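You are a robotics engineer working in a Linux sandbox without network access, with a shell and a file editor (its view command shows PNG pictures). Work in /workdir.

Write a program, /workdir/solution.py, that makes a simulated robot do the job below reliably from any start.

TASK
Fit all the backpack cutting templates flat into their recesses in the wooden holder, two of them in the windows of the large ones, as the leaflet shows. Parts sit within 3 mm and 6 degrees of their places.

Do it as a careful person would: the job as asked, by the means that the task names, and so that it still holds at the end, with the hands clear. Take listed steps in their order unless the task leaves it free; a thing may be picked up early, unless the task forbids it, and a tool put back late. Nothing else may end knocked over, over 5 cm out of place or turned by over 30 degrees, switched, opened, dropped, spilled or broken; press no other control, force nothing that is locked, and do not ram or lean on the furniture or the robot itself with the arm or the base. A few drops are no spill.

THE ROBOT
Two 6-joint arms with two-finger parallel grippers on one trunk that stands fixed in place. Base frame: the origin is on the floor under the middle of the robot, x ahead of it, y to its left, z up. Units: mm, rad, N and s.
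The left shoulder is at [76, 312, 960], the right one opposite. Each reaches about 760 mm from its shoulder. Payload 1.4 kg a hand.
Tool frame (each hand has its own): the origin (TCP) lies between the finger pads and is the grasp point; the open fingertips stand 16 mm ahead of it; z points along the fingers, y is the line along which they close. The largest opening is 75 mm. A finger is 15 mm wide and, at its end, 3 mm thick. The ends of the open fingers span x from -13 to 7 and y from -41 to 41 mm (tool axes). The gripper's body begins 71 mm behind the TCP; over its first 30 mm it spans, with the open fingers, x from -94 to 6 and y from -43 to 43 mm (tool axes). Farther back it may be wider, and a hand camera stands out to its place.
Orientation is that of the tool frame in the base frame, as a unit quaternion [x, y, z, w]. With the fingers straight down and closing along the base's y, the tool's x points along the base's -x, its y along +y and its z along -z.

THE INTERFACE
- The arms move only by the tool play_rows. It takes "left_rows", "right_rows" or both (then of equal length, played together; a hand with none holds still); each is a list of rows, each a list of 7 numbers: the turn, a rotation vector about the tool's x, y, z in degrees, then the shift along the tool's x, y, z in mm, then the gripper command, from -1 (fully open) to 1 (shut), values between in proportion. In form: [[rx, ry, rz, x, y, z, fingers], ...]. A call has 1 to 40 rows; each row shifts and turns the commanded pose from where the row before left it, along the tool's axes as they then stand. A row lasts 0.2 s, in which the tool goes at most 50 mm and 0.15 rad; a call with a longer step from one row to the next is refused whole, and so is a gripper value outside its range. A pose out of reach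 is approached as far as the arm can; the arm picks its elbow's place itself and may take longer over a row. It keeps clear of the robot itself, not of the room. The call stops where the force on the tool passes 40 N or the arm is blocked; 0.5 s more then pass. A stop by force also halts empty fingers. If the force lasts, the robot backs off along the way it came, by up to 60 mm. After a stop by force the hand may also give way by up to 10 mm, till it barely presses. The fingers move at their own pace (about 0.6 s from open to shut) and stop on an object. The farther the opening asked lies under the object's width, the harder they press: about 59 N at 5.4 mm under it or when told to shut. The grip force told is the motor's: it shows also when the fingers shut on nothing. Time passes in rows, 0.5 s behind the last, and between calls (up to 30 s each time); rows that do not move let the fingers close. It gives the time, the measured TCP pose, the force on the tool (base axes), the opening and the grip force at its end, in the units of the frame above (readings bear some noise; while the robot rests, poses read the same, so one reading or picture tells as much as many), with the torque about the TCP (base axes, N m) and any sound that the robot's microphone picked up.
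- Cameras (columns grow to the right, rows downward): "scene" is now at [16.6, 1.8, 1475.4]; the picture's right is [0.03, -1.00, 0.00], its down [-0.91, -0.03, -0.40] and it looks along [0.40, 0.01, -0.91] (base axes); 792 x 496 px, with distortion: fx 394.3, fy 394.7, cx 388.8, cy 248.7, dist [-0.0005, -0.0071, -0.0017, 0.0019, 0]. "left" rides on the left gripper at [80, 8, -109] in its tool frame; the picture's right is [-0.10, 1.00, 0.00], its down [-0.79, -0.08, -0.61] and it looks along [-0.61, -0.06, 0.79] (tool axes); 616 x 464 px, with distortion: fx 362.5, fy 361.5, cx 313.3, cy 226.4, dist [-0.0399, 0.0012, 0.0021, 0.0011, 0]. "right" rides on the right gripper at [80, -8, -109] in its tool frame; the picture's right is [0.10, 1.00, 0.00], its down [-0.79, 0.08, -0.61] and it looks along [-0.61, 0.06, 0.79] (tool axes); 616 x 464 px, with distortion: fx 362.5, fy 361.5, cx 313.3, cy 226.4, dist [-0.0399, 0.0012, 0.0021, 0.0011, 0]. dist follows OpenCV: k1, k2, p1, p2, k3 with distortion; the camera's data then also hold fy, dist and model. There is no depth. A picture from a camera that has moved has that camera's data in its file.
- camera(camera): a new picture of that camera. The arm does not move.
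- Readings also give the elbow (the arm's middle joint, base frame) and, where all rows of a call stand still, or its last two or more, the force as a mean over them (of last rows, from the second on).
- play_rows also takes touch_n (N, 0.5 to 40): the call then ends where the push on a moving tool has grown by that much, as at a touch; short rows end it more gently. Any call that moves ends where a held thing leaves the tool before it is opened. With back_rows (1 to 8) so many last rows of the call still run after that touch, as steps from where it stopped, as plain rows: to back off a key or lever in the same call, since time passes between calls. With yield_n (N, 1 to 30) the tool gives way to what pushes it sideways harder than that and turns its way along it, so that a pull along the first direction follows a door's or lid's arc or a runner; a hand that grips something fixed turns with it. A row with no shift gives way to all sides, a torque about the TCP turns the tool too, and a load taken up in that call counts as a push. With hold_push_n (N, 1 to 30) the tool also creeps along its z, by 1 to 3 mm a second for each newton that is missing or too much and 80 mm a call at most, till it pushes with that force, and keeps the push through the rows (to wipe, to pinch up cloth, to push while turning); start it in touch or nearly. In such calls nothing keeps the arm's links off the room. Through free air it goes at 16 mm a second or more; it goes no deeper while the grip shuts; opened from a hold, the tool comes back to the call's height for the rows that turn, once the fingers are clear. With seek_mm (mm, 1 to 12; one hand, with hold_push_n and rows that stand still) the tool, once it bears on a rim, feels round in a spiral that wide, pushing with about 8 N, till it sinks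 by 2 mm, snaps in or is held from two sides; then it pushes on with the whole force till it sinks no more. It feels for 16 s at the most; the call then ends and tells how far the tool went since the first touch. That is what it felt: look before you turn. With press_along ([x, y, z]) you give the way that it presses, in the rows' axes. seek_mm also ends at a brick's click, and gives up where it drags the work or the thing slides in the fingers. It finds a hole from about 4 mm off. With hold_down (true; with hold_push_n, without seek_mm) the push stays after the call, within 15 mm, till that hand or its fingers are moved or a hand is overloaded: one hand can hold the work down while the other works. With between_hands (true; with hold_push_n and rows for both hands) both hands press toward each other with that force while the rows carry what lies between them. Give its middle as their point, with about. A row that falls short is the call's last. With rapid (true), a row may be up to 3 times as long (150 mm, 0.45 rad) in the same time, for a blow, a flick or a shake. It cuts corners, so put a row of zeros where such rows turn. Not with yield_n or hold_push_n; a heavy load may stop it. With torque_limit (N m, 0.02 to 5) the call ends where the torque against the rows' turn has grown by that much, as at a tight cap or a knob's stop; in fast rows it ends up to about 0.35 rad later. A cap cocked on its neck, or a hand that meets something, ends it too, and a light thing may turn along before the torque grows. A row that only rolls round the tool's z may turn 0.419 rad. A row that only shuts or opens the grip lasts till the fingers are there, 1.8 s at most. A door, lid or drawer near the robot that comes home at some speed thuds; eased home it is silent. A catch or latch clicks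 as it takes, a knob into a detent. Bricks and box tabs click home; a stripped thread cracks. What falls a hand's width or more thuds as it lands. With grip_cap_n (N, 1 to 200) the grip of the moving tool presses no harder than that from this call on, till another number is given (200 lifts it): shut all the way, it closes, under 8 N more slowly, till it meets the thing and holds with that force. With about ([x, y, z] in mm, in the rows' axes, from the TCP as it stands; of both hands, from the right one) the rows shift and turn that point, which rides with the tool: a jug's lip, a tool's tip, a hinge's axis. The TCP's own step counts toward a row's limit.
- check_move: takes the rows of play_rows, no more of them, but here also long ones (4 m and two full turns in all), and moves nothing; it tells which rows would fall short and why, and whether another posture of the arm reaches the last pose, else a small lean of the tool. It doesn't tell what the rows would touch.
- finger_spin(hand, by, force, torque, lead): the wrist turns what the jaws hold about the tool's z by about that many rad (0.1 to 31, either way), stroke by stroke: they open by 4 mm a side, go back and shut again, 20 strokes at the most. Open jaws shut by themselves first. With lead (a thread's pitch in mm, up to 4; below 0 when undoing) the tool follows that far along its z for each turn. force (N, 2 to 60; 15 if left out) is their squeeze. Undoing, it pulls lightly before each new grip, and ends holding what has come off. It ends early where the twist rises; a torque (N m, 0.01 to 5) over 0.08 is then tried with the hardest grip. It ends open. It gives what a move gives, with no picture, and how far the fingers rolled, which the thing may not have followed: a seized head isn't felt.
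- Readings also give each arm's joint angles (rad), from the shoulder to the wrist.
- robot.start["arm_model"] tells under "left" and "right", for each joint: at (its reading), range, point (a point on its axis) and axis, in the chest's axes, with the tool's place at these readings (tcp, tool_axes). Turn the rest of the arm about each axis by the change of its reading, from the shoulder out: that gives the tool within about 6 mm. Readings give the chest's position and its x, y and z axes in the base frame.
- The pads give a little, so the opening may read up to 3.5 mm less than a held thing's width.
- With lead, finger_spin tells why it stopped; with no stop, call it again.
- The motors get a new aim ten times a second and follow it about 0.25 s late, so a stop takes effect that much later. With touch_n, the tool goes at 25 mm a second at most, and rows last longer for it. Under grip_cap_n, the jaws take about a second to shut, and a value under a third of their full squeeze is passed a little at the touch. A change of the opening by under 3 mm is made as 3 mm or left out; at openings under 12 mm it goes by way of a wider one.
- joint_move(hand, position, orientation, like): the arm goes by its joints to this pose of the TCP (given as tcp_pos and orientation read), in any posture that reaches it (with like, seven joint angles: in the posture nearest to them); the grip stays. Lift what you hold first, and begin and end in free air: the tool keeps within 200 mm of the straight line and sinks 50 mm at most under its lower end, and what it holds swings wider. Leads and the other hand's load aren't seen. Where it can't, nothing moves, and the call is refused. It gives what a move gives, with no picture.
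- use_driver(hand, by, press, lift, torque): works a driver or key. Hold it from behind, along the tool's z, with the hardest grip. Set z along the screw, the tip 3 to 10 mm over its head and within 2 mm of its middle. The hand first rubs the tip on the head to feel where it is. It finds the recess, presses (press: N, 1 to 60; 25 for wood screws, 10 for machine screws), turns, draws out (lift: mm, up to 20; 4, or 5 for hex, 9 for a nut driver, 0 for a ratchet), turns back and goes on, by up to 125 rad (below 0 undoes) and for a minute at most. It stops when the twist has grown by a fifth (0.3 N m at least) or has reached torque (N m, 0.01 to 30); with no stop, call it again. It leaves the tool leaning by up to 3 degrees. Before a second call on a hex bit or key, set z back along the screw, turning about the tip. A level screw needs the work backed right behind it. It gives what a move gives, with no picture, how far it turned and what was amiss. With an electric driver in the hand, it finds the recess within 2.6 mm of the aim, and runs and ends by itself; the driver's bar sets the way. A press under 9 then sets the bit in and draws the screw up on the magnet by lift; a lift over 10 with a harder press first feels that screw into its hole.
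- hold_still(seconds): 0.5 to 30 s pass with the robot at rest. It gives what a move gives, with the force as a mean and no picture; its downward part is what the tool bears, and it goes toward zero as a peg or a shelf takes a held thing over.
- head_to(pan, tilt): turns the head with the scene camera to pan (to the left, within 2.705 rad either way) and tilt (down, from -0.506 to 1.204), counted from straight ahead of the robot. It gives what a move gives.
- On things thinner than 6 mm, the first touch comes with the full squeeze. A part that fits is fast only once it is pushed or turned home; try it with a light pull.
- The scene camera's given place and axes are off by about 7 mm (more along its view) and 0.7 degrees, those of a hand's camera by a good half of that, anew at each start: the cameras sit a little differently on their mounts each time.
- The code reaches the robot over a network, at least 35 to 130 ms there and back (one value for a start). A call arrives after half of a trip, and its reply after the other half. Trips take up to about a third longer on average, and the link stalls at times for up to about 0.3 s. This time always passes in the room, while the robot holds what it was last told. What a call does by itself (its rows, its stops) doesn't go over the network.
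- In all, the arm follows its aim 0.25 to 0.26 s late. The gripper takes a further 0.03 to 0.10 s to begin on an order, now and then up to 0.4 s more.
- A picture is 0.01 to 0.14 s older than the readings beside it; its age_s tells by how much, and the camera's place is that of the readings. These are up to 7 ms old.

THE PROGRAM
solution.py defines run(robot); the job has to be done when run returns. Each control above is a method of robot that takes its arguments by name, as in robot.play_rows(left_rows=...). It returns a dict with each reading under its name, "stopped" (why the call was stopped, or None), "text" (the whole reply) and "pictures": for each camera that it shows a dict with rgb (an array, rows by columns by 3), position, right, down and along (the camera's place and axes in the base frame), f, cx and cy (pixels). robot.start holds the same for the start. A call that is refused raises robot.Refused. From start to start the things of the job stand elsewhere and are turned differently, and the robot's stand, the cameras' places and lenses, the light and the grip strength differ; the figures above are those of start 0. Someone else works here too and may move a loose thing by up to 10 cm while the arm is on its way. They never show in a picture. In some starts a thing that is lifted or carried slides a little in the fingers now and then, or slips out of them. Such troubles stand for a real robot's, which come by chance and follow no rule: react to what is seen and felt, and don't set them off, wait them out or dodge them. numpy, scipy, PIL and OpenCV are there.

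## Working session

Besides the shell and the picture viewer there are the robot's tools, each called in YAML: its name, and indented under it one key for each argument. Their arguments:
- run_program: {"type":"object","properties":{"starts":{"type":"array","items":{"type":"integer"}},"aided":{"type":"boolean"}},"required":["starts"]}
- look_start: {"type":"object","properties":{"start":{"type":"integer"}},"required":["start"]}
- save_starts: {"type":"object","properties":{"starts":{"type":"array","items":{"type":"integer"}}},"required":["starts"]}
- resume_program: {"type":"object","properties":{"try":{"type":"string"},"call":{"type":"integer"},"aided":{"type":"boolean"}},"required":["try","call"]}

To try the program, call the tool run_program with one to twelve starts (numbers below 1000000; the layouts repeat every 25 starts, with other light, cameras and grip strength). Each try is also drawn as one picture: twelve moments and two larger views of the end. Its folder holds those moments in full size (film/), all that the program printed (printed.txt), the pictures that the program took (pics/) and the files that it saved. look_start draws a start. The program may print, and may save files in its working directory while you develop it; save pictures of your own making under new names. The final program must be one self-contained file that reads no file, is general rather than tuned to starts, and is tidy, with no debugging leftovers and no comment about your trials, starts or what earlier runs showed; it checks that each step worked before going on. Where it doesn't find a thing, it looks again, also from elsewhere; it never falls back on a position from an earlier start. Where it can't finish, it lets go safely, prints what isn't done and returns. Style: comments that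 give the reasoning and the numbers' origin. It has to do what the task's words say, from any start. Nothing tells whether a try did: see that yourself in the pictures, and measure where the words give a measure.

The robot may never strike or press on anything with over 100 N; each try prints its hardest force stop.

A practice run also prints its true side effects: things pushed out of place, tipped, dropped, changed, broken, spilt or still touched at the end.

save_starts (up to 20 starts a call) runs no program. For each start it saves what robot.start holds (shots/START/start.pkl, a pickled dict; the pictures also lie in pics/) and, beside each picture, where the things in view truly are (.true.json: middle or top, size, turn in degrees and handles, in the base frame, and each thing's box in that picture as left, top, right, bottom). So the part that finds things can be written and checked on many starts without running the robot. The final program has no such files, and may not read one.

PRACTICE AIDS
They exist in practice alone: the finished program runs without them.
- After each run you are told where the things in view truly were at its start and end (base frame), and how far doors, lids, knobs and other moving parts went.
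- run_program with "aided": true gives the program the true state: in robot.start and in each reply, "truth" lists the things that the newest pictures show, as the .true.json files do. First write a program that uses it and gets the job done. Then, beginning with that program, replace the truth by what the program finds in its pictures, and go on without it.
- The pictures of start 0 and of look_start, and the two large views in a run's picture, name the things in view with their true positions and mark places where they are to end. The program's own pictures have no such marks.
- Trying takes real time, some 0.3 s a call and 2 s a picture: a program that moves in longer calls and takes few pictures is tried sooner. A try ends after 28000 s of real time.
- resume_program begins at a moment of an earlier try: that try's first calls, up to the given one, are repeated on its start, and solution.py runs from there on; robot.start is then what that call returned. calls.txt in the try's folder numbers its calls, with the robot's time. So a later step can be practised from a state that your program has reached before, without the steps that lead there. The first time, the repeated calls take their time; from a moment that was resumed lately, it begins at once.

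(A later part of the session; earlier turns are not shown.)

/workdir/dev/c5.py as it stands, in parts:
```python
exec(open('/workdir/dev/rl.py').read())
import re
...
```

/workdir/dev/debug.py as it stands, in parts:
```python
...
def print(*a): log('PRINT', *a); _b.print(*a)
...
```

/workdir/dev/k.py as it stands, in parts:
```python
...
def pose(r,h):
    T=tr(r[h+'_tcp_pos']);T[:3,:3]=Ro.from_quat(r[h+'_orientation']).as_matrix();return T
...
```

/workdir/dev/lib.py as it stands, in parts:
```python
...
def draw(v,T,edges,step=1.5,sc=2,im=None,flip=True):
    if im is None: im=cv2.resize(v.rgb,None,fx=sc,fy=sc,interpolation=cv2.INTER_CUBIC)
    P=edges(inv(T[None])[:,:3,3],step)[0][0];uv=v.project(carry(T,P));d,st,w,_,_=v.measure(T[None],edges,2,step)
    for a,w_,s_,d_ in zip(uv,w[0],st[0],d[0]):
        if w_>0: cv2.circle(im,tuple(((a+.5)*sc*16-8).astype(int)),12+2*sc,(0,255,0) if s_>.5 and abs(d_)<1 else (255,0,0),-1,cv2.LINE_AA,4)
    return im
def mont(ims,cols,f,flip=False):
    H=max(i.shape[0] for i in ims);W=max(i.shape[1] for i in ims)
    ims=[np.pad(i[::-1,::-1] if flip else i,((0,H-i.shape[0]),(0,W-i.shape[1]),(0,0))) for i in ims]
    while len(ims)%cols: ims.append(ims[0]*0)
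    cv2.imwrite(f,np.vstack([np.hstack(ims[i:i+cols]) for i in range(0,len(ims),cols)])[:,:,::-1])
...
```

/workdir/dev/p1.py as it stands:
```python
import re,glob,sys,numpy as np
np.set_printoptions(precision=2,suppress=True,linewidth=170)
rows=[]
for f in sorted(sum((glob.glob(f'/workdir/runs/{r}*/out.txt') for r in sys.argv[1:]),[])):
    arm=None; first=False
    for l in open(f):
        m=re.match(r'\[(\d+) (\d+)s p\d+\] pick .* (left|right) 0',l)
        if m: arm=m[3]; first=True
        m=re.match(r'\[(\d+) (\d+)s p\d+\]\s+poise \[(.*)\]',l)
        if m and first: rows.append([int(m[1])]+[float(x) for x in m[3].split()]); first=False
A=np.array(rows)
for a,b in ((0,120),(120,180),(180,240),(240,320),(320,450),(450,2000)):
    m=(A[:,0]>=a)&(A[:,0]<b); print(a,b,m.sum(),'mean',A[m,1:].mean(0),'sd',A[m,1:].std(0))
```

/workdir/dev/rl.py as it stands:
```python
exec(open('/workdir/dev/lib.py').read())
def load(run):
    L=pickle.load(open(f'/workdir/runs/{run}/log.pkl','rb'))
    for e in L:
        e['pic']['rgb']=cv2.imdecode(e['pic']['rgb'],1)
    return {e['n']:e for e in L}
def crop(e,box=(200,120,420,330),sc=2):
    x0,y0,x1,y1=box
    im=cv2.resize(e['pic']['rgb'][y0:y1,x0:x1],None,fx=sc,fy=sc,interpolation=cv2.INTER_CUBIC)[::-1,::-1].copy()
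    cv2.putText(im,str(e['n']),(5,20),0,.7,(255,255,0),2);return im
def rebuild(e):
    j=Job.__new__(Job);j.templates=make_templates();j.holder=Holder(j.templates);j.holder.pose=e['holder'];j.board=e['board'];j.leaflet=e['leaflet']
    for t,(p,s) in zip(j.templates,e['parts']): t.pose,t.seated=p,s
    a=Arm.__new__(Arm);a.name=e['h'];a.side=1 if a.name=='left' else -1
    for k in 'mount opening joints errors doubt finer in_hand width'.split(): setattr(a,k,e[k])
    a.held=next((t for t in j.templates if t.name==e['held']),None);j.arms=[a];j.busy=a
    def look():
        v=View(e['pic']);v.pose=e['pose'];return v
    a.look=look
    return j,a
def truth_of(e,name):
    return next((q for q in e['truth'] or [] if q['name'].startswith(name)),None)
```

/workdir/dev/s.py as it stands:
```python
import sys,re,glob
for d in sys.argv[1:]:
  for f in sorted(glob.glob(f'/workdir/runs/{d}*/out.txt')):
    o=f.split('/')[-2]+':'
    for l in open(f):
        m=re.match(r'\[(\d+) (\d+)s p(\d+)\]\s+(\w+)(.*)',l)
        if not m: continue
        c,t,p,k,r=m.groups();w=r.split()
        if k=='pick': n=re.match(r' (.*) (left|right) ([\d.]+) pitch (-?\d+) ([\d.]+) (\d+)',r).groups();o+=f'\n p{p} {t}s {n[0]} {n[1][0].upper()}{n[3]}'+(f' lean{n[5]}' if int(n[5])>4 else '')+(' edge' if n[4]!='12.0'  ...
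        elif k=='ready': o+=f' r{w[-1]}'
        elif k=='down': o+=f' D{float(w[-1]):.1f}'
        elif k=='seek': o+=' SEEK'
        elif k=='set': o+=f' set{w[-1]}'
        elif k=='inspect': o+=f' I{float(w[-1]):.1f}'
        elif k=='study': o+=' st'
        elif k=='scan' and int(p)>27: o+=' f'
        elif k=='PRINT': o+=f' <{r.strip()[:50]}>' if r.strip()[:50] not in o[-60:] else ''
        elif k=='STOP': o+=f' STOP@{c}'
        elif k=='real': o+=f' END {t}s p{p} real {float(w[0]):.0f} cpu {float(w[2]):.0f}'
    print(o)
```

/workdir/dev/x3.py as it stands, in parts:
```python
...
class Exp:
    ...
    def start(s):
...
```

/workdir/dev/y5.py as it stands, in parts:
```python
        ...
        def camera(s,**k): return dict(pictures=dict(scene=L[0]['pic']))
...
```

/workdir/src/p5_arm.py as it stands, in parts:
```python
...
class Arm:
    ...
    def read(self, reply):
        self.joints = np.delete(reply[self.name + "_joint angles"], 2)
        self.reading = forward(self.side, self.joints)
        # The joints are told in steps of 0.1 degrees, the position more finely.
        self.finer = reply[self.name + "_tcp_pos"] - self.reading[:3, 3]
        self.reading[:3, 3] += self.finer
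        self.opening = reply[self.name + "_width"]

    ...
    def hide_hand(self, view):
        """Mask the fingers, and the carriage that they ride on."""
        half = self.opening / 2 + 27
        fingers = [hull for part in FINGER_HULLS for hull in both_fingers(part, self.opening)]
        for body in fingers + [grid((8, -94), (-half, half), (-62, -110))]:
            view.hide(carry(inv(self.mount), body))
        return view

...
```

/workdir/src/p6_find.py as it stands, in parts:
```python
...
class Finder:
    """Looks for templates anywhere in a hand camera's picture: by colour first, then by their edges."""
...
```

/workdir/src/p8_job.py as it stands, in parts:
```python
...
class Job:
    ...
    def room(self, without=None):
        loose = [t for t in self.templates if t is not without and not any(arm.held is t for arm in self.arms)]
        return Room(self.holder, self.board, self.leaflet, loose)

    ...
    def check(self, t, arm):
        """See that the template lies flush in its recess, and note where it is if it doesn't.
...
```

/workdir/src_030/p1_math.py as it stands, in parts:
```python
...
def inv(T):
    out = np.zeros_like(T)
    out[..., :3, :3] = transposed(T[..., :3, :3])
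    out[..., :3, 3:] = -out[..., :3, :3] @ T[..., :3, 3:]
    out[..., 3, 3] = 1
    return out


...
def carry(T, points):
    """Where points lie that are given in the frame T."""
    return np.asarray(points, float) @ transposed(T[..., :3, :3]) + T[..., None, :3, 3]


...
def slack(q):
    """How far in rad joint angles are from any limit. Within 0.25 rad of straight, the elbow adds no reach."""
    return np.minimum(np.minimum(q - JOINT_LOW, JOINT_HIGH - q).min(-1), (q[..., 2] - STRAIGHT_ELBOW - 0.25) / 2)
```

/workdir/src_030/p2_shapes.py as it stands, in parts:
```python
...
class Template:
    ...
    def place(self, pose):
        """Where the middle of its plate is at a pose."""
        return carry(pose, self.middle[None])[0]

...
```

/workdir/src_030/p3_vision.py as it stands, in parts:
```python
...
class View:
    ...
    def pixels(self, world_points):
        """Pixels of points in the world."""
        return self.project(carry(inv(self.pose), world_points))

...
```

```bash
cd /workdir; python dev/p1.py 031; python dev/s.py 031_start77 | cut -c1-220; awk '/pick left strap/{f=1} /pick right strap/{f=0} f' runs/031_start77/out.txt | grep -v "holder \|poise" | cut -c1-210 | head -120
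```

```text
0 120 12 mean [-0.05 -0.07  0.25  0.06 -0.03  0.02] sd [0.09 0.28 0.47 0.28 0.2  0.13]
120 180 12 mean [-0.03 -0.06  0.27  0.11 -0.02 -0.08] sd [0.12 0.23 0.34 0.41 0.17 0.2 ]
180 240 13 mean [-0.06 -0.17  0.13  0.04 -0.04 -0.04] sd [0.08 0.36 0.28 0.21 0.17 0.12]
240 320 16 mean [-0.04 -0.02  0.07  0.05 -0.07 -0.06] sd [0.07 0.21 0.41 0.27 0.16 0.13]
320 450 26 mean [-0.03 -0.11  0.08  0.06  0.01 -0.05] sd [0.08 0.28 0.35 0.27 0.16 0.16]
450 2000 23 mean [-0.06 -0.05  0.04  0.07 -0.03 -0.1 ] sd [0.11 0.24 0.48 0.31 0.18 0.15]
031_start77: st st st st st st st
 p33 352s front panel R38: D7.3 I12.4 I12.3 <front panel: it does not lie flat in its recess>
 p41 416s front panel L30 lean7: D0.2 I0.7
 p47 481s back panel L0: D5.6 I6.7 I6.7 <back panel: it does not lie flat in its recess>
 p55 537s back panel L-7 lean5: D0.4 I0.6
 p61 580s lash patch R0: set0
 p64 628s lash patch L23: D0.2 I0.2
 p70 679s front pocket R30: D0.1 I0.4
 p76 729s left gusset R30: set0
 p79 764s left gusset L0: D6.0 I9.8 I9.7 <left gusset: it does not lie flat in its recess>
 p87 828s left gusset L23 lean8: D0.0 I0.5
 p93 871s right gusset L30: set0
 p96 909s right gusset R-15: D6.4 I6.5 I6.5 <right gusset: it does not lie flat in its recess>
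 p104 978s right gusset R23 lean10: D0.4 I0.6
 p110 1020s left strap L90 lean88: STOP@366 <left strap: the left arm was stopped: stopped in r>
 p111 1056s left strap L-30 lean87 edge: <left strap: it is no longer there> st st st
 p115 1087s left strap L-15 lean100 edge: <left strap: it is no longer there> st st st
 p119 1123s left strap L-15 lean99 edge: <left strap: it is no longer there> st st st
 p123 1158s left strap L-15 lean100 edge: <left strap: it is no longer there> st st st
 p127 1192s left strap L98 lean99: <left strap: the fingers missed it>
 p128 1225s left strap L90 lean97: <left strap: the fingers missed it>
 p129 1251s left strap L98 lean97: <left strap: the fingers missed it>
 p130 1277s left strap L105 lean95: set40
 p133 1319s left strap L0: D4.5 I0.7
 p139 1359s right strap R-15 lean21: D4.5 I0.6
 p145 1412s handle L-15: D4.8 I6.9 I6.9 <handle: it does not lie flat in its recess>
 p153 1483s handle R23 lean14: D3.9 D4.1 D4.3 D-0.7 I0.7
 p162 1549s side pocket L38: set0
 p165 1597s side pocket L0: D4.0 I0.7
 p171 1637s bag floor L0: D6.3 I4.4 I4.1 <bag floor: it does not lie flat in its recess>
 p179 1689s bag floor L0: D0.9 I0.9 I0.7 I0.8 I0.7 I0.6 I0.6 I0.8 I0.6 I0.1 I0.4 I0.5 I0.6 <All templates are in place.> END 1859s p207 real 2375 cpu 614
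[357 1020s p110] pick left strap left 0 pitch 90 12.0 88
[361 1041s p111]   again 0.4 [-0.84  1.15 -2.51 -0.77 -0.91  0.54] 0.39 [-3.14  3.3  -3.78 -1.27 -1.77  1.5 ]
[366 1053s p111]   MOVED play_rows left strap template [632. 488. 757.] 171.0 90 -> [639. 484. 756.] -136.0 101
[366 1053s p111]   STOP/SOUND play_rows stopped in row 1 (left hand): the held thing left the tool; the commanded pose is now the measured one  ['stopped in row 1 (left hand): the held thing left the tool; the 
[366 1053s p111] 
[366 1053s p111] PRINT left strap: the left arm was stopped: stopped in row 1 (left hand): the held thing left the tool; the commanded pose is now the measured one
[367 1054s p111]   MOVED play_rows left strap template [639. 484. 756.] -136.0 101 -> [642. 483. 756.] -137.0 101
[368 1056s p111]   cost 9.7
[368 1056s p111] pick left strap left 0 pitch -30 6.0 87
[371 1067s p112]   again 0.08 [-0.29  0.2  -2.86  6.65 -3.9   0.5 ] 0.18 [ -0.84 -13.45  -1.75   8.95  11.27   0.17]
[371 1067s p112] 
[371 1067s p112] PRINT left strap: it is no longer there
[373 1074s p113]   study left strap 0.38 (array([609.54, 470.02, 747.81]), 99)
[375 1079s p114]   study left strap 0.36 (array([609.47, 470.03, 749.03]), 101)
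[375 1079s p114]   agree 0.38 0.36 99 100
[377 1087s p115]   study left strap 0.31 (array([608.8 , 472.54, 749.48]), 100)
[377 1087s p115]   agree 0.38 0.36 99 100
[377 1087s p115]   cost 12.3
[377 1087s p115] pick left strap left 0 pitch -15 6.0 100
[380 1103s p116]   again 0.13 [ 1.51 -0.19  0.59  1.11  1.08  1.3 ] 0.13 [ 1.49 -0.01  0.59  1.14  1.1   1.53]
[380 1103s p116] 
[380 1103s p116] PRINT left strap: it is no longer there
[382 1109s p117]   study left strap 0.33 (array([608.51, 469.95, 749.82]), 99)
[384 1115s p118]   study left strap 0.39 (array([610.17, 470.23, 747.86]), 99)
[384 1115s p118]   agree 0.39 0.34 99 99
[386 1123s p119]   study left strap 0.26 (array([608.04, 473.43, 749.16]), 99)
[386 1123s p119]   agree 0.39 0.34 99 99
[386 1123s p119]   cost 15.5
[386 1123s p119] pick left strap left 0 pitch -15 6.0 99
[389 1138s p120]   again 0.11 [1.44 0.   0.94 0.17 1.02 1.31] 0.11 [ 1.46 -0.79  0.82  0.22  1.4   1.64]
[389 1138s p120] 
[389 1138s p120] PRINT left strap: it is no longer there
[391 1144s p121]   study left strap 0.41 (array([608.24, 469.08, 749.34]), 98)
[393 1150s p122]   study left strap 0.38 (array([609.69, 470.87, 749.94]), 126)
[393 1150s p122]   agree 0.4 0.36 98 100
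[395 1158s p123]   study left strap 0.28 (array([609.17, 472.04, 747.36]), 98)
[395 1158s p123]   agree 0.41 0.36 99 100
[395 1158s p123]   cost 18.3
[395 1158s p123] pick left strap left 0 pitch -15 6.0 100
[398 1172s p124]   again 0.11 [ 1.39 -0.12  0.4   0.89 -0.36  0.81] 0.11 [ 1.31 -1.61  0.13  1.02  0.91  1.47]
[398 1172s p124] 
[398 1172s p124] PRINT left strap: it is no longer there
[400 1178s p125]   study left strap 0.36 (array([607.17, 468.98, 750.21]), 98)
[402 1184s p126]   study left strap 0.38 (array([608.87, 469.91, 750.65]), 126)
[402 1184s p126]   agree 0.35 0.34 98 100
[404 1192s p127]   study left strap 0.27 (array([606.71, 473.58, 750.8 ]), 103)
[404 1192s p127]   agree 0.35 0.34 98 100
[404 1192s p127]   cost 13.4
[404 1192s p127] pick left strap left 0 pitch 98 12.0 99
[407 1209s p128]   again 0.39 [-0.11  1.42  1.17 -0.15 -1.89 -0.25] 0.39 [-0.1   1.42  1.18 -0.14 -1.93 -0.25]
[412 1221s p128]   MOVED play_rows left strap template [642. 483. 756.] -137.0 101 -> [647. 479. 757.] -169.0 93
[412 1221s p128]   grip [ 3.07  2.69  3.42 -0.47  0.11  0.06] 0.0
[414 1222s p128]   MOVED play_rows left strap template [647. 479. 757.] -169.0 93 -> [648. 480. 756.] -138.0 101
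[415 1225s p128] 
[415 1225s p128] PRINT left strap: the fingers missed it
[415 1225s p128]   cost 15.5
[415 1225s p128] pick left strap left 0 pitch 90 12.0 97
[418 1234s p129]   again 0.34 [-1.84 -4.43 -1.38  0.72 -0.26  0.91] 0.38 [ 0.72 -7.71  0.32  1.42  1.04 -0.01]
[423 1247s p129]   MOVED play_rows left strap template [648. 480. 756.] -138.0 101 -> [653. 476. 756.] -140.0 101
[423 1247s p129]   grip [ 1.25  2.3   3.25 -0.31  0.15  0.09] 0.0
[426 1251s p129] 
[426 1251s p129] PRINT left strap: the fingers missed it
[426 1251s p129]   cost 16.4
[426 1251s p129] pick left strap left 0 pitch 98 12.0 97
[429 1261s p130]   again 0.25 [ 0.86 -4.82 -2.28  1.15 -1.84 -0.62] 0.28 [ 1.86 -7.36 -0.76  1.83 -0.63 -1.09]
[434 1272s p130]   grip [ 4.58  4.69  3.75 -0.59  0.43 -0.24] 0.0
[437 1277s p130] 
[437 1277s p130] PRINT left strap: the fingers missed it
[437 1277s p130]   cost 19.7
[437 1277s p130] pick left strap left 0 pitch 105 12.0 95
[440 1287s p131]   again 0.36 [-0.29 -4.16 -1.76  1.17  0.24  0.83] 0.38 [ 0.86 -5.23 -0.56  1.79  1.09  0.31]
[441 1293s p131]   MOVED play_rows left strap template [653. 476. 756.] -140.0 101 -> [654. 475. 757.] 160.0 90
[445 1299s p131]   MOVED play_rows left strap template [654. 475. 757.] 160.0 90 -> [654. 475. 756.] -148.0 98
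[445 1299s p131]   grip [ 1.57  1.28  1.72 -0.32  0.23 -0.12] 11.0
[445 1299s p131]   aside [-0.02 18.35  0.  ]
[448 1303s p132]   held [0.73, 0.78] [ 1.52 -0.67  0.22 -0.59 -1.21  0.34] 11.0
[448 1303s p132] set down [-356.  -47.    0.    0.    0.  105.] 40
[450 1310s p133]   held [0.52, 0.71] [ 5.13 -3.45  6.41  2.55  3.13 -1.77] 11.0
[454 1316s p133]   MOVED play_rows left strap template [485. 399. 795.] 21.0 39 -> [479. 403. 780.] 6.0 0
[455 1319s p133]   cost 1.2
[455 1319s p133] pick left strap left 0 pitch 0 12.0 0
[458 1324s p134]   again 0.83 [ 2.86 -3.11 -0.8  -0.03 -0.28 -8.91] 0 False
[461 1330s p134]   grip [-0.79 -0.35 -0.11 -0.15 -0.07  0.2 ] 11.5
[463 1332s p135]   held [0.74, 0.74] [-0.22  0.4   0.13 -0.42 -0.73  0.03] 11.5
[466 1338s p136]   held [0.75, 0.75] [-0.8   0.48  1.25  0.58  1.16  0.31] 11.5
[466 1338s p136]   sabotage [-0.56  0.99  1.98]
[468 1343s p136]   read [-0.16 -0.82  4.    0.41  0.16 -0.13]
[469 1343s p137]   held [0.67, 0.67] [ 0.07 -0.18  0.17 -0.16 -0.29  0.32] 11.2
[469 1343s p137]   down [ 0.67 -1.94  4.   -0.47  0.05 -1.57] 4.5
[471 1346s p137]   MOVED play_rows left strap template [555. 214. 797.] -92.0 1 -> [556. 214. 792.] -90.0 0
[476 1359s p139]   inspect left strap 2 0.73 0.73 marks 0.83 [ 0.04 -0.65  0.55 -0.15  0.02 -0.12] [ 0.08 -0.7   0.58 -0.16 -0.27 -0.12] true ([556.0, 214.0, 792.0], -90.0, 0) 0.71
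[476 1359s p139]   cost 3.3
```

```bash
cd /workdir; export OMP_NUM_THREADS=1 OPENBLAS_NUM_THREADS=1; cat > dev/d6.py <<'E'
exec(open('/workdir/dev/rl.py').read())
L=load('031_start77'); ims=[]
for n in (111,112,116,128,129,130):
    e=L[n]; j,a=rebuild(e); v=a.hide_hand(a.look()); t=next(t for t in j.templates if t.name=='left strap')
    f=Finder(v,j.room(t),t.place(t.pose)); p,m=f.check(t,t.pose)
    im=draw(v,inv(v.pose)@p,t.edges,3,1) if 0 else v.rgb.copy()
    for uv in v.pixels(carry(p,t.knob_points)).astype(int): cv2.circle(im,tuple(uv),1,(0,255,0),-1)
    im=im[::-1,::-1].copy(); cv2.putText(im,str(n),(5,20),0,.7,(255,255,0),2); ims.append(im)
    print(n,m,e['joints'],slack(e['joints']),p[:3,3],'lowest',carry(p,t.points)[:,2].min(),'table',j.room().table,truth_of(e,'left strap'),'holder',j.holder.pose[:3,3], 'centre',carry(p,[np.r_[(t.rim.max(0)+t.rim.min(0))/2,12]]))
mont(ims,3,'/workdir/v/d6.png')
E
python dev/d6.py | cut -c1-420; for r in runs/0{1[89],2*}_start{2,27,52,102}; do [ -f $r/out.txt ] && { echo $r; grep -A6 "pick left strap" $r/out.txt | grep "pick\|grip\|again\|PRINT" | head -8 | cut -c1-150; }; done
```

```text
111 0.40046186398357647 [-0.52  1.03  1.09  0.53  1.27  1.  ] 0.3019144960699135 [600.18 471.92 746.35] lowest 736.7828867599759 table 734.3507050042554 {'name': 'left strap template', 'centre': [632.0, 488.0, 757.0], 'size': [22.0, 97.0, 24.0], 'yaw': 171.0, 'tilt': 90, 'foot_top_z': [741.0, 773.0]} holder [519.09  52.6  769.94] centre [[613.31 482.06 744.85]]
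112 0.08278990699317768 [-0.41  0.82  1.41  0.36  1.32 -0.46] 0.4589144960699134 [599.52 469.07 746.59] lowest 736.0146102886013 table 734.3507050042554 {'name': 'left strap template', 'centre': [642.0, 483.0, 756.0], 'size': [22.0, 97.0, 24.0], 'yaw': -137.0, 'tilt': 101, 'foot_top_z': [738.0, 774.0]} holder [519.09  52.6  769.94] centre [[613.78 477.61 745.53]]
116 0.12544940079377562 [-0.55  0.9   1.38  0.29  0.91 -0.51] 0.44341449606991346 [609.68 470.47 746.71] lowest 735.0346928746743 table 734.3507050042554 {'name': 'left strap template', 'centre': [642.0, 483.0, 756.0], 'size': [22.0, 97.0, 24.0], 'yaw': -137.0, 'tilt': 101, 'foot_top_z': [738.0, 774.0]} holder [519.09  52.6  769.94] centre [[623.83 477.97 742.14]]
128 0.393376031406145 [-0.54  1.08  1.08  0.48  1.13  1.02] 0.2949144960699135 [607.14 470.59 749.8 ] lowest 738.9456367483654 table 734.3507050042554 {'name': 'left strap template', 'centre': [642.0, 483.0, 756.0], 'size': [22.0, 97.0, 24.0], 'yaw': -137.0, 'tilt': 101, 'foot_top_z': [738.0, 774.0]} holder [519.09  52.6  769.94] centre [[621.17 478.78 746.14]]
129 0.33960268297353613 [-0.57  1.19  0.85  0.66  1.03  0.94] 0.18091449606991344 [611.31 468.19 751.22] lowest 739.5916687911455 table 734.3507050042554 {'name': 'left strap template', 'centre': [648.0, 480.0, 756.0], 'size': [22.0, 97.0, 24.0], 'yaw': -138.0, 'tilt': 101, 'foot_top_z': [738.0, 774.0]} holder [519.09  52.6  769.94] centre [[625.42 476.19 747.44]]
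130 0.254515855672269 [-0.58  1.01  1.44 -0.05  0.98  1.1 ] 0.4749144960699134 [615.09 464.53 750.02] lowest 739.2829338350703 table 734.3507050042554 {'name': 'left strap template', 'centre': [653.0, 476.0, 756.0], 'size': [22.0, 97.0, 24.0], 'yaw': -139.0, 'tilt': 101, 'foot_top_z': [738.0, 774.0]} holder [519.09  52.6  769.94] centre [[629.45 472.29 746.72]]
runs/018_start52
[271 664s p78] pick left strap left 9.0 pitch 90 12.0 88
[274 678s p79]   again 0.45 [-0.17  0.52 -1.71 -0.43  0.33  0.47] 0.44 [-0.52  0.81 -1.88 -0.51  0.22  0.63]
[279 687s p79]   grip [-0.24  2.85  2.04 -0.21  0.03 -0.18] 10.8
[289 704s p81] pick left strap left 1.1 pitch 0 12.0 0
[291 708s p82]   again 0.83 [-1.81 -2.73 -1.6  -0.16 -0.27 -1.48] 0 False
[294 713s p82]   grip [ 0.21 -0.63 -0.4   0.08 -0.29  0.04] 11.2
```

View /workdir/v/d6.png

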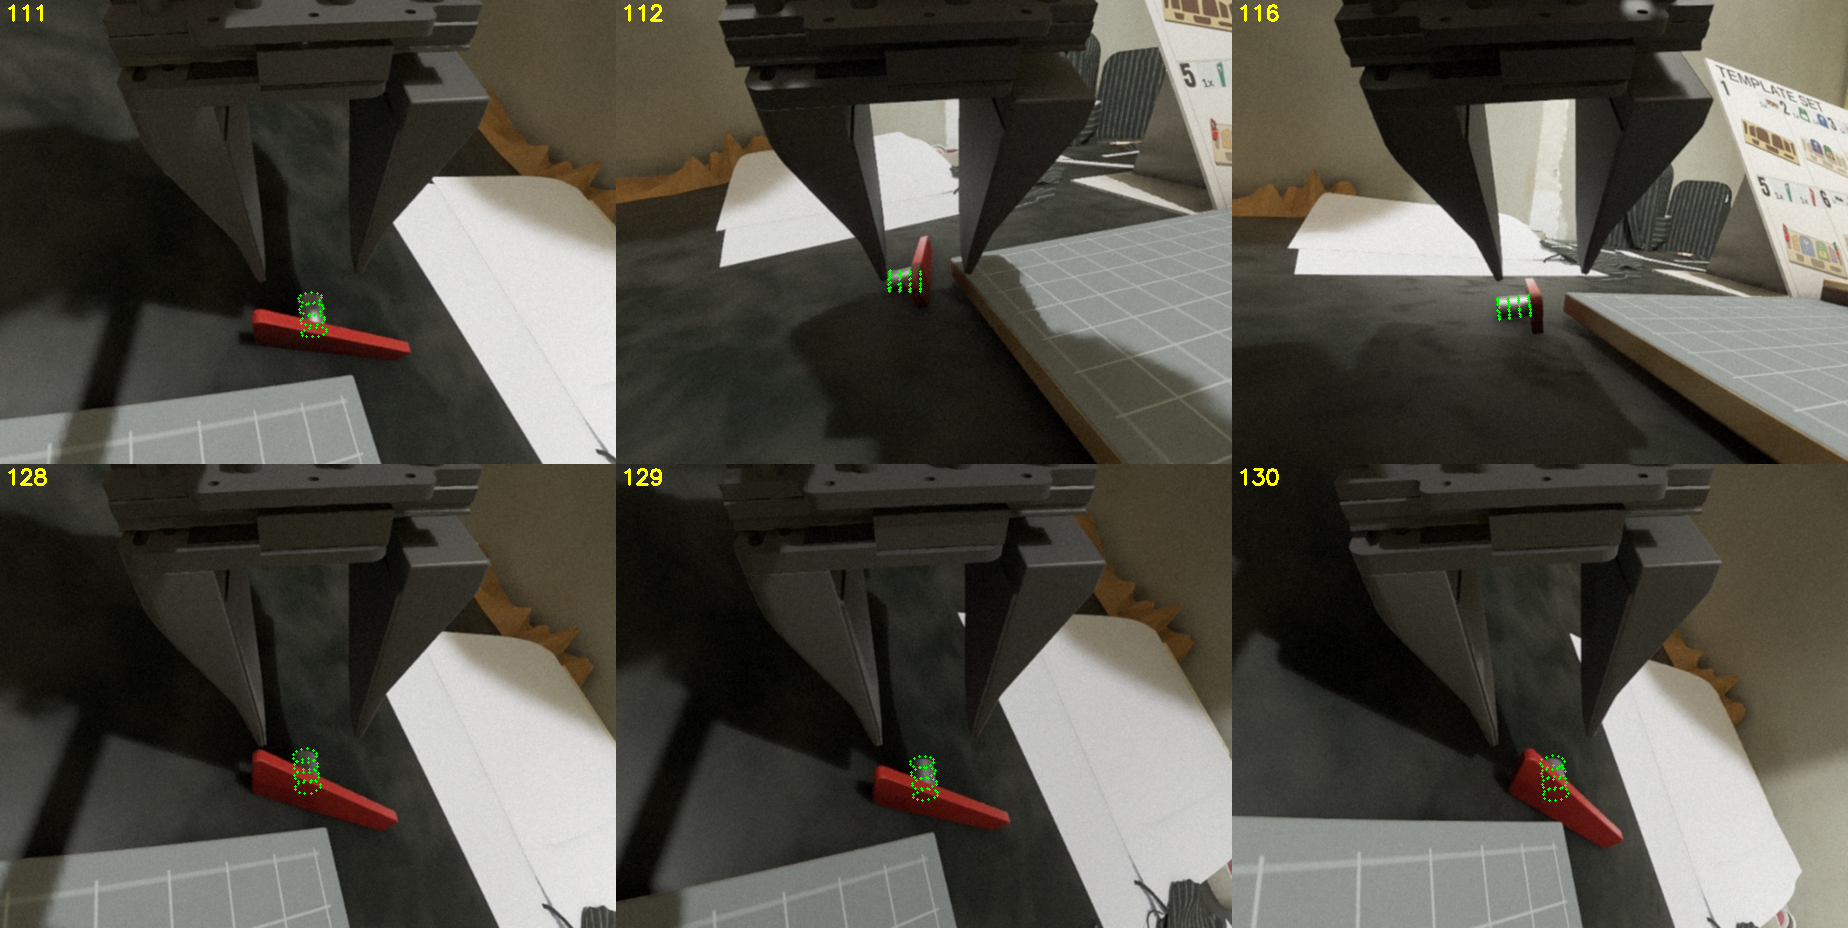

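```bash
cd /workdir; export OMP_NUM_THREADS=1 OPENBLAS_NUM_THREADS=1; sed -i 's/(111,112,116,128,129,130)/(131,)/' dev/d6.py; python dev/d6.py | cut -c1-420; cat > dev/g1.py <<'E'
import re,glob,sys,numpy as np
np.set_printoptions(precision=1,suppress=True,linewidth=170)
rows=[]
for f in sorted(sum((glob.glob(f'/workdir/runs/{r}*/out.txt') for r in sys.argv[1:]),[])):
    T=open(f).read().split('\n')
    for i,l in enumerate(T):
        m=re.match(r'\[(\d+) (\d+)s p(\d+)\] pick (.*) (left|right) [\d.]+ pitch (-?\d+) ([\d.]+) (\d+)',l)
        if m: pk=m
        m=re.match(r'\[(\d+) (\d+)s p\d+\]\s+again',l)
        if m: c0=int(m[1])
        m=re.match(r'\[(\d+) (\d+)s p\d+\]\s+grip \[(.*)\] ([\d.]+)',l)
        if m:
            v=[float(x) for x in m[3].split()]; rows.append((f.split('/')[-2],pk[3],pk[4],pk[5],int(pk[6]),int(pk[8]),int(m[1])-c0,v,float(m[4])))
A=np.array([r[7] for r in rows]); top=np.array([r[5]>60 for r in rows]); n=np.array([r[6] for r in rows])
for nm,m in (('flat',~top),('toppled',top)):
    print(nm,m.sum(),'calls',np.bincount(n[m])); print(np.percentile(A[m,:3],[1,5,25,50,75,95,99],axis=0).T)
for r in rows:
    if r[8]<4 or r[5]>60: print(*r[:7],np.array(r[7][:3]),r[8])
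E
python dev/g1.py 024 025 026 027 028 029 030 031
```

```text
131 0.3638579981647998 [-0.46  1.01  1.11  0.47  1.36  1.01] 0.3089144960699135 [618.5  461.58 749.97] lowest 738.4777919685342 table 734.3507050042554 {'name': 'left strap template', 'centre': [654.0, 476.0, 756.0], 'size': [22.0, 97.0, 24.0], 'yaw': -140.0, 'tilt': 101, 'foot_top_z': [738.0, 774.0]} holder [519.09  52.6  769.94] centre [[632.97 469.04 746.45]]
flat 606 calls [  0   0   0 299 122 184   1]
[[-3.5 -2.1 -0.9 -0.1  0.6  1.6  2.8]
 [-3.2 -1.8 -0.6  0.1  0.8  1.9  4.3]
 [-2.8 -1.6 -0.4  0.3  1.   1.9  3.4]]
toppled 23 calls [ 0  0  0  6  6 11]
[[-1.9 -1.5 -1.  -0.1  1.1  2.9  4.2]
 [-1.2 -1.1 -0.2  0.7  1.7  2.7  4.3]
 [-1.  -0.7  0.2  0.9  3.1  4.7  4.9]]
024_start55 83 right strap right 98 100 5 [-0.3  1.3  0. ] 11.2
024_start58 100 handle right 98 108 5 [-0.9  1.2  2.9] 11.2
024_start68 45 lash patch right -82 114 3 [-1.3  0.7  0.6] 26.1
024_start69 46 lash patch right 82 112 4 [ 1.3 -0.2  1. ] 26.0
024_start69 79 left strap left 113 118 3 [-0.1  1.7  0.7] 11.2
024_start69 86 left strap left 90 101 3 [-0.1 -1.2  0.4] 11.4
024_start70 92 handle right 98 105 5 [ 0.6 -0.3  4.6] 11.2
024_start72 70 left strap left 68 100 3 [ 0.9 -0.6  1.3] 11.1
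024_start74 41 lash patch right 82 113 4 [ 0.7 -0.8  0.2] 26.1
029_start58 134 handle left -60 107 5 [-2.   2.5  0.9] 5.3
029_start58 143 handle left -60 105 4 [ 0.8 -0.7  0.8] 5.3
029_start60 49 lash patch right 98 113 3 [-0.6  0.4  0.2] 11.4
029_start70 144 handle left -37 104 4 [ 1.3  1.1 -0.7] 5.0
029_start72 77 left strap left -30 100 4 [-1.3 -1.1 -0.6] 5.4
030_start83 147 handle right 82 106 5 [-1.1  0.3  4.7] 11.2
030_start85 43 lash patch right 98 113 4 [-0.3  1.7  0.1] 11.5
030_start95 100 handle right 82 105 5 [-1.5  0.2  5. ] 11.0
031_start77 127 left strap left 98 99 5 [3.1 2.7 3.4] 0.0
031_start77 128 left strap left 90 97 5 [1.2 2.3 3.2] 0.0
031_start77 129 left strap left 98 97 5 [4.6 4.7 3.8] 0.0
031_start77 130 left strap left 105 95 5 [1.6 1.3 1.7] 11.0
031_start79 65 lash patch right 90 113 5 [ 0.6  2.5 -1.1] 26.0
031_start86 51 lash patch right 98 113 3 [-1.   0.6  1.1] 11.5
```

```bash
cd /workdir; sed -n 405,416p runs/031_start77/calls.txt; cat > solution.py <<'E'
import numpy as np, pickle
def run(robot):
    out = []
    def snap():
        r = robot.camera(camera="left"); out.append(r["pictures"]["left"])
        print([q for q in r["truth"] if q["name"].startswith("left strap")], r.get("left_tcp_pos"), r.get("left_ft_force"), r.get("left_width"))
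    print(robot.start["text"][:700])
    snap()
    g = 1 - 2 * 28 / 75
    for w in (20, 14, 8):
        print(robot.play_rows(left_rows=[[0, 0, 0, 0, 0, 0, 1 - 2 * w / 75]] * 2)["text"][:400]); snap()
E
```

```text
405 1204.6 s joint_move
406 1208.8 s play_rows
407 1208.9 s camera
408 1214.1 s play_rows
409 1215.9 s play_rows
410 1217.3 s play_rows
411 1218.7 s play_rows
412 1220.7 s play_rows
413 1221.5 s play_rows
414 1222.5 s play_rows
415 1224.9 s play_rows
416 1232.8 s joint_move
```

resume_program:
  try: "031_start77"
  call: 411
  aided: true

```text
start 77: the program ran to its end; ended at 1224 s after 7 calls; force stops 0; side effects: tp strap l is still touched; picture: runs/032_start77/film.png
truly, at the start (base frame, mm): back panel template middle [564.0, 292.0, 780.0], turned 90.0 degrees; front panel template middle [564.0, -172.0, 780.0], turned -96.0 degrees; left gusset template middle [569.0, -258.0, 780.0], turned 90.0 degrees; right gusset template middle [588.0, 380.0, 780.0], turned 98.0 degrees; right strap template middle [526.0, -355.0, 775.0], turned 33.0 degrees; bag floor template middle [416.0, 405.0, 780.0], turned 161.0 degrees; side pocket template middle [450.0, -165.0, 780.0], turned 0.0 degrees; handle template middle [456.0, 305.0, 780.0], turned -10.0 degrees; front pocket template middle [450.0, -240.0, 780.0], turned -180.0 degrees; lash patch template middle [452.0, -312.0, 780.0], turned -60.0 degrees; template holder middle [532.0, 60.0, 777.0], turned -90.0 degrees; grey project board middle [518.0, 60.0, 759.0], turned -90.0 degrees
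truly, at the end (base frame, mm): back panel template middle [558.0, 109.0, 792.0], turned -90.0 degrees; front panel template middle [558.0, 12.0, 792.0], turned -90.0 degrees; left gusset template middle [558.0, 175.0, 792.0], turned -89.0 degrees; right gusset template middle [556.0, -55.0, 792.0], turned -90.0 degrees; left strap template middle [644.0, 483.0, 756.0], turned -138.0 degrees; right strap template middle [526.0, -356.0, 775.0], turned 33.0 degrees; bag floor template middle [416.0, 405.0, 780.0], turned 160.0 degrees; side pocket template middle [450.0, -165.0, 780.0], turned 0.0 degrees; handle template middle [456.0, 305.0, 780.0], turned -10.0 degrees; front pocket template middle [538.0, 12.0, 792.0], turned -91.0 degrees; lash patch template middle [579.0, 109.0, 792.0], turned 89.0 degrees; small card sheet middle [857.0, 495.0, 750.0], its own corners [[725.0, 620.0, 750.0], [784.0, 329.0, 750.0], [990.0, 371.0, 751.0], [930.0, 662.0, 750.0]], 100% lying open; narrow cloth offcut middle [815.0, 321.0, 751.0], its own corners [[745.0, 375.0, 751.0], [799.0, 272.0, 752.0], [882.0, 301.0, 750.0], [884.0, 355.0, 762.0]], 100% lying open; frayed cloth sliver middle [860.0, 368.0, 756.0], its own corners [[847.0, 381.0, 751.0], [866.0, 350.0, 761.0], [868.0, 355.0, 761.0], [856.0, 379.0, 754.0]], 100% lying open; large cloth offcut middle [915.0, 273.0, 754.0], its own corners [[869.0, 355.0, 761.0], [830.0, 250.0, 753.0], [983.0, 164.0, 752.0], [992.0, 310.0, 751.0]], 100% lying open; large card sheet middle [1020.0, 504.0, 786.0], its own corners [[836.0, 652.0, 751.0], [861.0, 350.0, 755.0], [1236.0, 371.0, 807.0], [1150.0, 669.0, 802.0]], 100% lying open
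9, 0.711, -0.261, 0.208]
left_ft_force: [-2.1, 0.1, 2.7]
left_torque: [0.05, 0.04, 0.04]
left_width: 28.2
left_gripper_force: 0.0
left_joint angles: [-0.515, 1.185, 0.0, 0.991, 0.408, 1.155, 1.04]
left_elbow: [290.0, 430.0, 1058.9]
right_tcp_pos: [230.9, -501.0, 984.6]
right_orientation: [0.003, 1.0, -0.004, 0.001]
right_ft_force: [0.2, 0.1, -0.5]
right_torque: [0.01, 0.02, 0.0]
right_width: 74.5
right_gripper_force: 0.0
right_joint angles: [-0.749, 0.079, 0.0, 1.724, 1.332, 1.576, -0.744]
right_elbow: [90.1, -328.0, 1223.0]
left joints allow a turn about the tool's z of: [3.142, -0.873]
chest position: [-0.2, 0.1, 96
[{'name': 'left strap template', 'centre': [642.0, 483.0, 756.0], 'size': [22.0, 97.0, 24.0], 'yaw': -137.0, 'tilt': 101, 'foot_top_z': [738.0, 774.0]}] None None None
time_s: 1220.0
left_tcp_pos: [626.2, 503.2, 778.4]
left_orientation: [-0.619, 0.711, -0.261, 0.208]
left_ft_force: [0.2, -0.4, -0.1]
left_mean force: [-0.49, -0.07, 0.54]
left_torque: [0.01, -0.02, 0.0]
left_width: 20.2
left_gripper_force: 0.0
left_joint angles: [-0.515, 1.185, 0.0, 0.991, 0.408, 1.155, 1.04]
left_elbow: [290.0, 430.0, 1058.9]
right_tcp_pos: [230.9, -501.0, 984.6]
right_orientatio
[{'name': 'left strap template', 'centre': [642.0, 483.0, 756.0], 'size': [22.0, 97.0, 24.0], 'yaw': -137.0, 'tilt': 101, 'foot_top_z': [738.0, 774.0]}] None None None
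time_s: 1221.6
left_tcp_pos: [626.3, 503.0, 778.4]
left_orientation: [-0.619, 0.711, -0.261, 0.208]
left_ft_force: [-0.3, -0.4, 0.1]
left_mean force: [-0.24, 0.07, 0.1]
left_torque: [-0.03, -0.01, -0.03]
left_width: 13.2
left_gripper_force: 0.1
left_joint angles: [-0.515, 1.185, 0.0, 0.991, 0.408, 1.155, 1.04]
left_elbow: [290.0, 430.0, 1058.9]
right_tcp_pos: [230.9, -501.0, 984.6]
right_orientati
[{'name': 'left strap template', 'centre': [643.0, 483.0, 756.0], 'size': [22.0, 97.0, 24.0], 'yaw': -140.0, 'tilt': 99, 'foot_top_z': [739.0, 774.0]}] None None None
time_s: 1223.4
left_tcp_pos: [626.3, 502.9, 778.4]
left_orientation: [-0.619, 0.711, -0.261, 0.208]
left_ft_force: [-0.5, -0.6, 0.8]
left_mean force: [-0.54, 0.11, 0.17]
left_torque: [0.03, 0.03, 0.0]
left_width: 10.0
left_gripper_force: 0.0
left_joint angles: [-0.515, 1.185, 0.0, 0.991, 0.408, 1.155, 1.04]
left_elbow: [290.0, 430.0, 1058.9]
right_tcp_pos: [230.9, -501.0, 984.6]
right_orientation:
[{'name': 'left strap template', 'centre': [644.0, 483.0, 756.0], 'size': [22.0, 97.0, 24.0], 'yaw': -138.0, 'tilt': 101, 'foot_top_z': [738.0, 774.0]}] None None None
```

```bash
cd /workdir; cp final_025.py solution.py; ls runs/032_start77/pics | tail; python - <<'E'
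import cv2,glob,numpy as np
fs=sorted(glob.glob('/workdir/runs/032_start77/pics/*left*.png'))[-4:]
ims=[cv2.resize((np.clip((cv2.imread(f)[130:300,220:400]/255.)**.6,0,1)*255).astype('u1'),None,fx=3,fy=3,interpolation=cv2.INTER_CUBIC)[::-1,::-1] for f in fs]
cv2.imwrite('/workdir/v/d7.png',np.hstack(ims))
E
```

```text
457_left.json
457_left.png
459_left.json
459_left.png
461_left.json
461_left.png
463_left.json
463_left.png
```

View /workdir/v/d7.png

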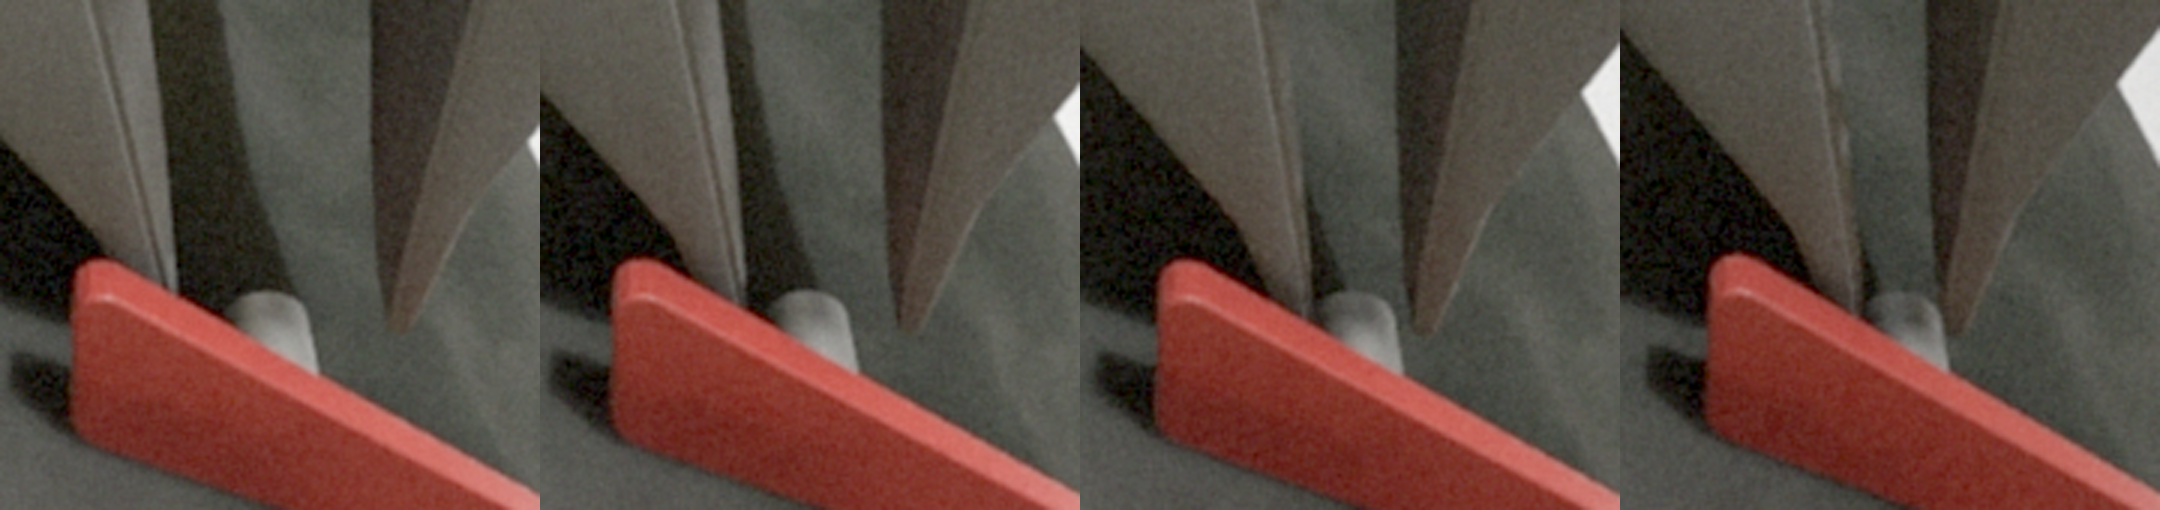

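```bash
cd /workdir; grep -h -A7 "pick .* 6.0 [0-9]*$" runs/029_*/out.txt runs/03[01]_*/out.txt | grep "pick\|again\|held\|PRINT\|grip\|set down" | cut -c1-170 | head -80
```

```text
[349 921s p112] pick handle left 0 pitch -60 6.0 125
[352 936s p113]   again 0.13 [ 0.39  0.17 -4.8  -3.05 -0.54  0.07] 0.12 [-25.38 -30.17   2.57 176.78  -8.41   1.05]
[352 936s p113] PRINT handle: it is no longer there
[392 1099s p131] pick handle right 0 pitch -30 6.0 107
[395 1121s p132]   again 0.19 [ 0.19 -3.75 -6.62  1.58 -1.68 -0.41] 0.2 [ -3.96  -6.29  -4.47  13.02  -4.78 -21.49]
[395 1121s p132] PRINT handle: it is no longer there
[400 1146s p134] pick handle left 0 pitch -60 6.0 107
[402 1159s p135]   again 0.26 [ 1.56  1.52 -1.15  0.85  0.31 -1.15] 0.33 [  2.25 -20.    -9.26  -6.6   -3.06  28.99]
[407 1173s p135]   grip [-1.97  2.48  0.94 -0.57 -0.48 -0.08] 5.3
[410 1177s p136]   held [0.17, 0.2] [ 0.2   0.07  0.   -0.03 -0.01 -0.01] 5.3
[414 1183s p136] PRINT handle: it does not sit in the fingers as planned
[420 1200s p139] pick handle right 0 pitch -15 6.0 101
[423 1223s p140]   again 0.09 [-0.67  3.07 -3.68 -1.48  0.7   0.6 ] 0.16 [ -69.16  -12.22   15.93 -165.14   14.83    2.23]
[423 1223s p140] PRINT handle: it is no longer there
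[430 1256s p143] pick handle left 0 pitch -60 6.0 105
[432 1270s p144]   again 0.37 [ 2.03  0.3  -1.49 -0.56 -0.38  0.6 ] 0.36 [ 2.09 -0.27 -1.53 -0.49 -0.38  0.6 ]
[436 1283s p144]   grip [ 0.84 -0.67  0.79 -0.07 -0.12 -0.  ] 5.3
[438 1285s p145]   held [0.55, 0.6] [ 0.59 -0.91  0.06 -0.63 -0.3  -0.97] 5.3
[438 1285s p145] set down [-200.  -95.    0.   -0.   -0.  -90.] 33
[440 1295s p146]   held [0.36, 0.35] [ 0.04 -1.09  1.07  0.41 -0.14  0.19] 5.3
[433 1018s p140] pick handle right 0 pitch -45 6.0 107
[435 1028s p141]   again 0.2 [-0.13  2.99 -3.78 -1.57  0.17 -0.83] 0.13 [-56.2   -2.32  -2.5   61.28  63.92  49.33]
[435 1028s p141] PRINT handle: it is no longer there
[442 1054s p144] pick handle left 0 pitch -37 6.0 104
[444 1067s p145]   again 0.23 [ 0.09 -0.88 -0.11  2.84 -0.23  1.97] 0.17 [-21.86   6.37  -1.01  -0.26  -0.51  -8.56]
[448 1080s p145]   grip [ 1.29  1.09 -0.7  -0.03  0.38  0.29] 5.0
[450 1082s p146]   held [0.29, 0.32] [ 0.68  0.65 -0.18 -0.04  0.06  0.29] 5.0
[450 1082s p146] set down [352. -83.  -0.   0.   0.  90.] 30
[452 1093s p147]   held [0.39, 0.44] [-0.44 -0.83 -0.01  0.04 -0.09 -0.43] 5.0
[234 630s p77] pick left strap left 0 pitch -30 6.0 100
[237 641s p78]   again 0.32 [-0.    2.82 -1.12 -0.09 -1.21 -1.94] 0.32 [-0.76  3.59 -1.1  -0.17 -1.06 -4.06]
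[241 650s p78]   grip [-1.3  -1.15 -0.59  0.07  0.15 -0.03] 5.4
[243 652s p79]   held [0.16, 0.35] [-0.58 -1.48 -0.08  0.04 -0.   -0.34] 5.4
[243 652s p79] set down [-344.   13.   -0.    0.    0.  165.] 31
[245 659s p80]   held [0.13, 0.14] [-0.43 -0.28 -0.01  0.04 -0.03 -0.25] 5.4
[368 1056s p111] pick left strap left 0 pitch -30 6.0 87
[371 1067s p112]   again 0.08 [-0.29  0.2  -2.86  6.65 -3.9   0.5 ] 0.18 [ -0.84 -13.45  -1.75   8.95  11.27   0.17]
[371 1067s p112] PRINT left strap: it is no longer there
[377 1087s p115] pick left strap left 0 pitch -15 6.0 100
[380 1103s p116]   again 0.13 [ 1.51 -0.19  0.59  1.11  1.08  1.3 ] 0.13 [ 1.49 -0.01  0.59  1.14  1.1   1.53]
[380 1103s p116] PRINT left strap: it is no longer there
[386 1123s p119] pick left strap left 0 pitch -15 6.0 99
[389 1138s p120]   again 0.11 [1.44 0.   0.94 0.17 1.02 1.31] 0.11 [ 1.46 -0.79  0.82  0.22  1.4   1.64]
[389 1138s p120] PRINT left strap: it is no longer there
[395 1158s p123] pick left strap left 0 pitch -15 6.0 100
[398 1172s p124]   again 0.11 [ 1.39 -0.12  0.4   0.89 -0.36  0.81] 0.11 [ 1.31 -1.61  0.13  1.02  0.91  1.47]
[398 1172s p124] PRINT left strap: it is no longer there
```

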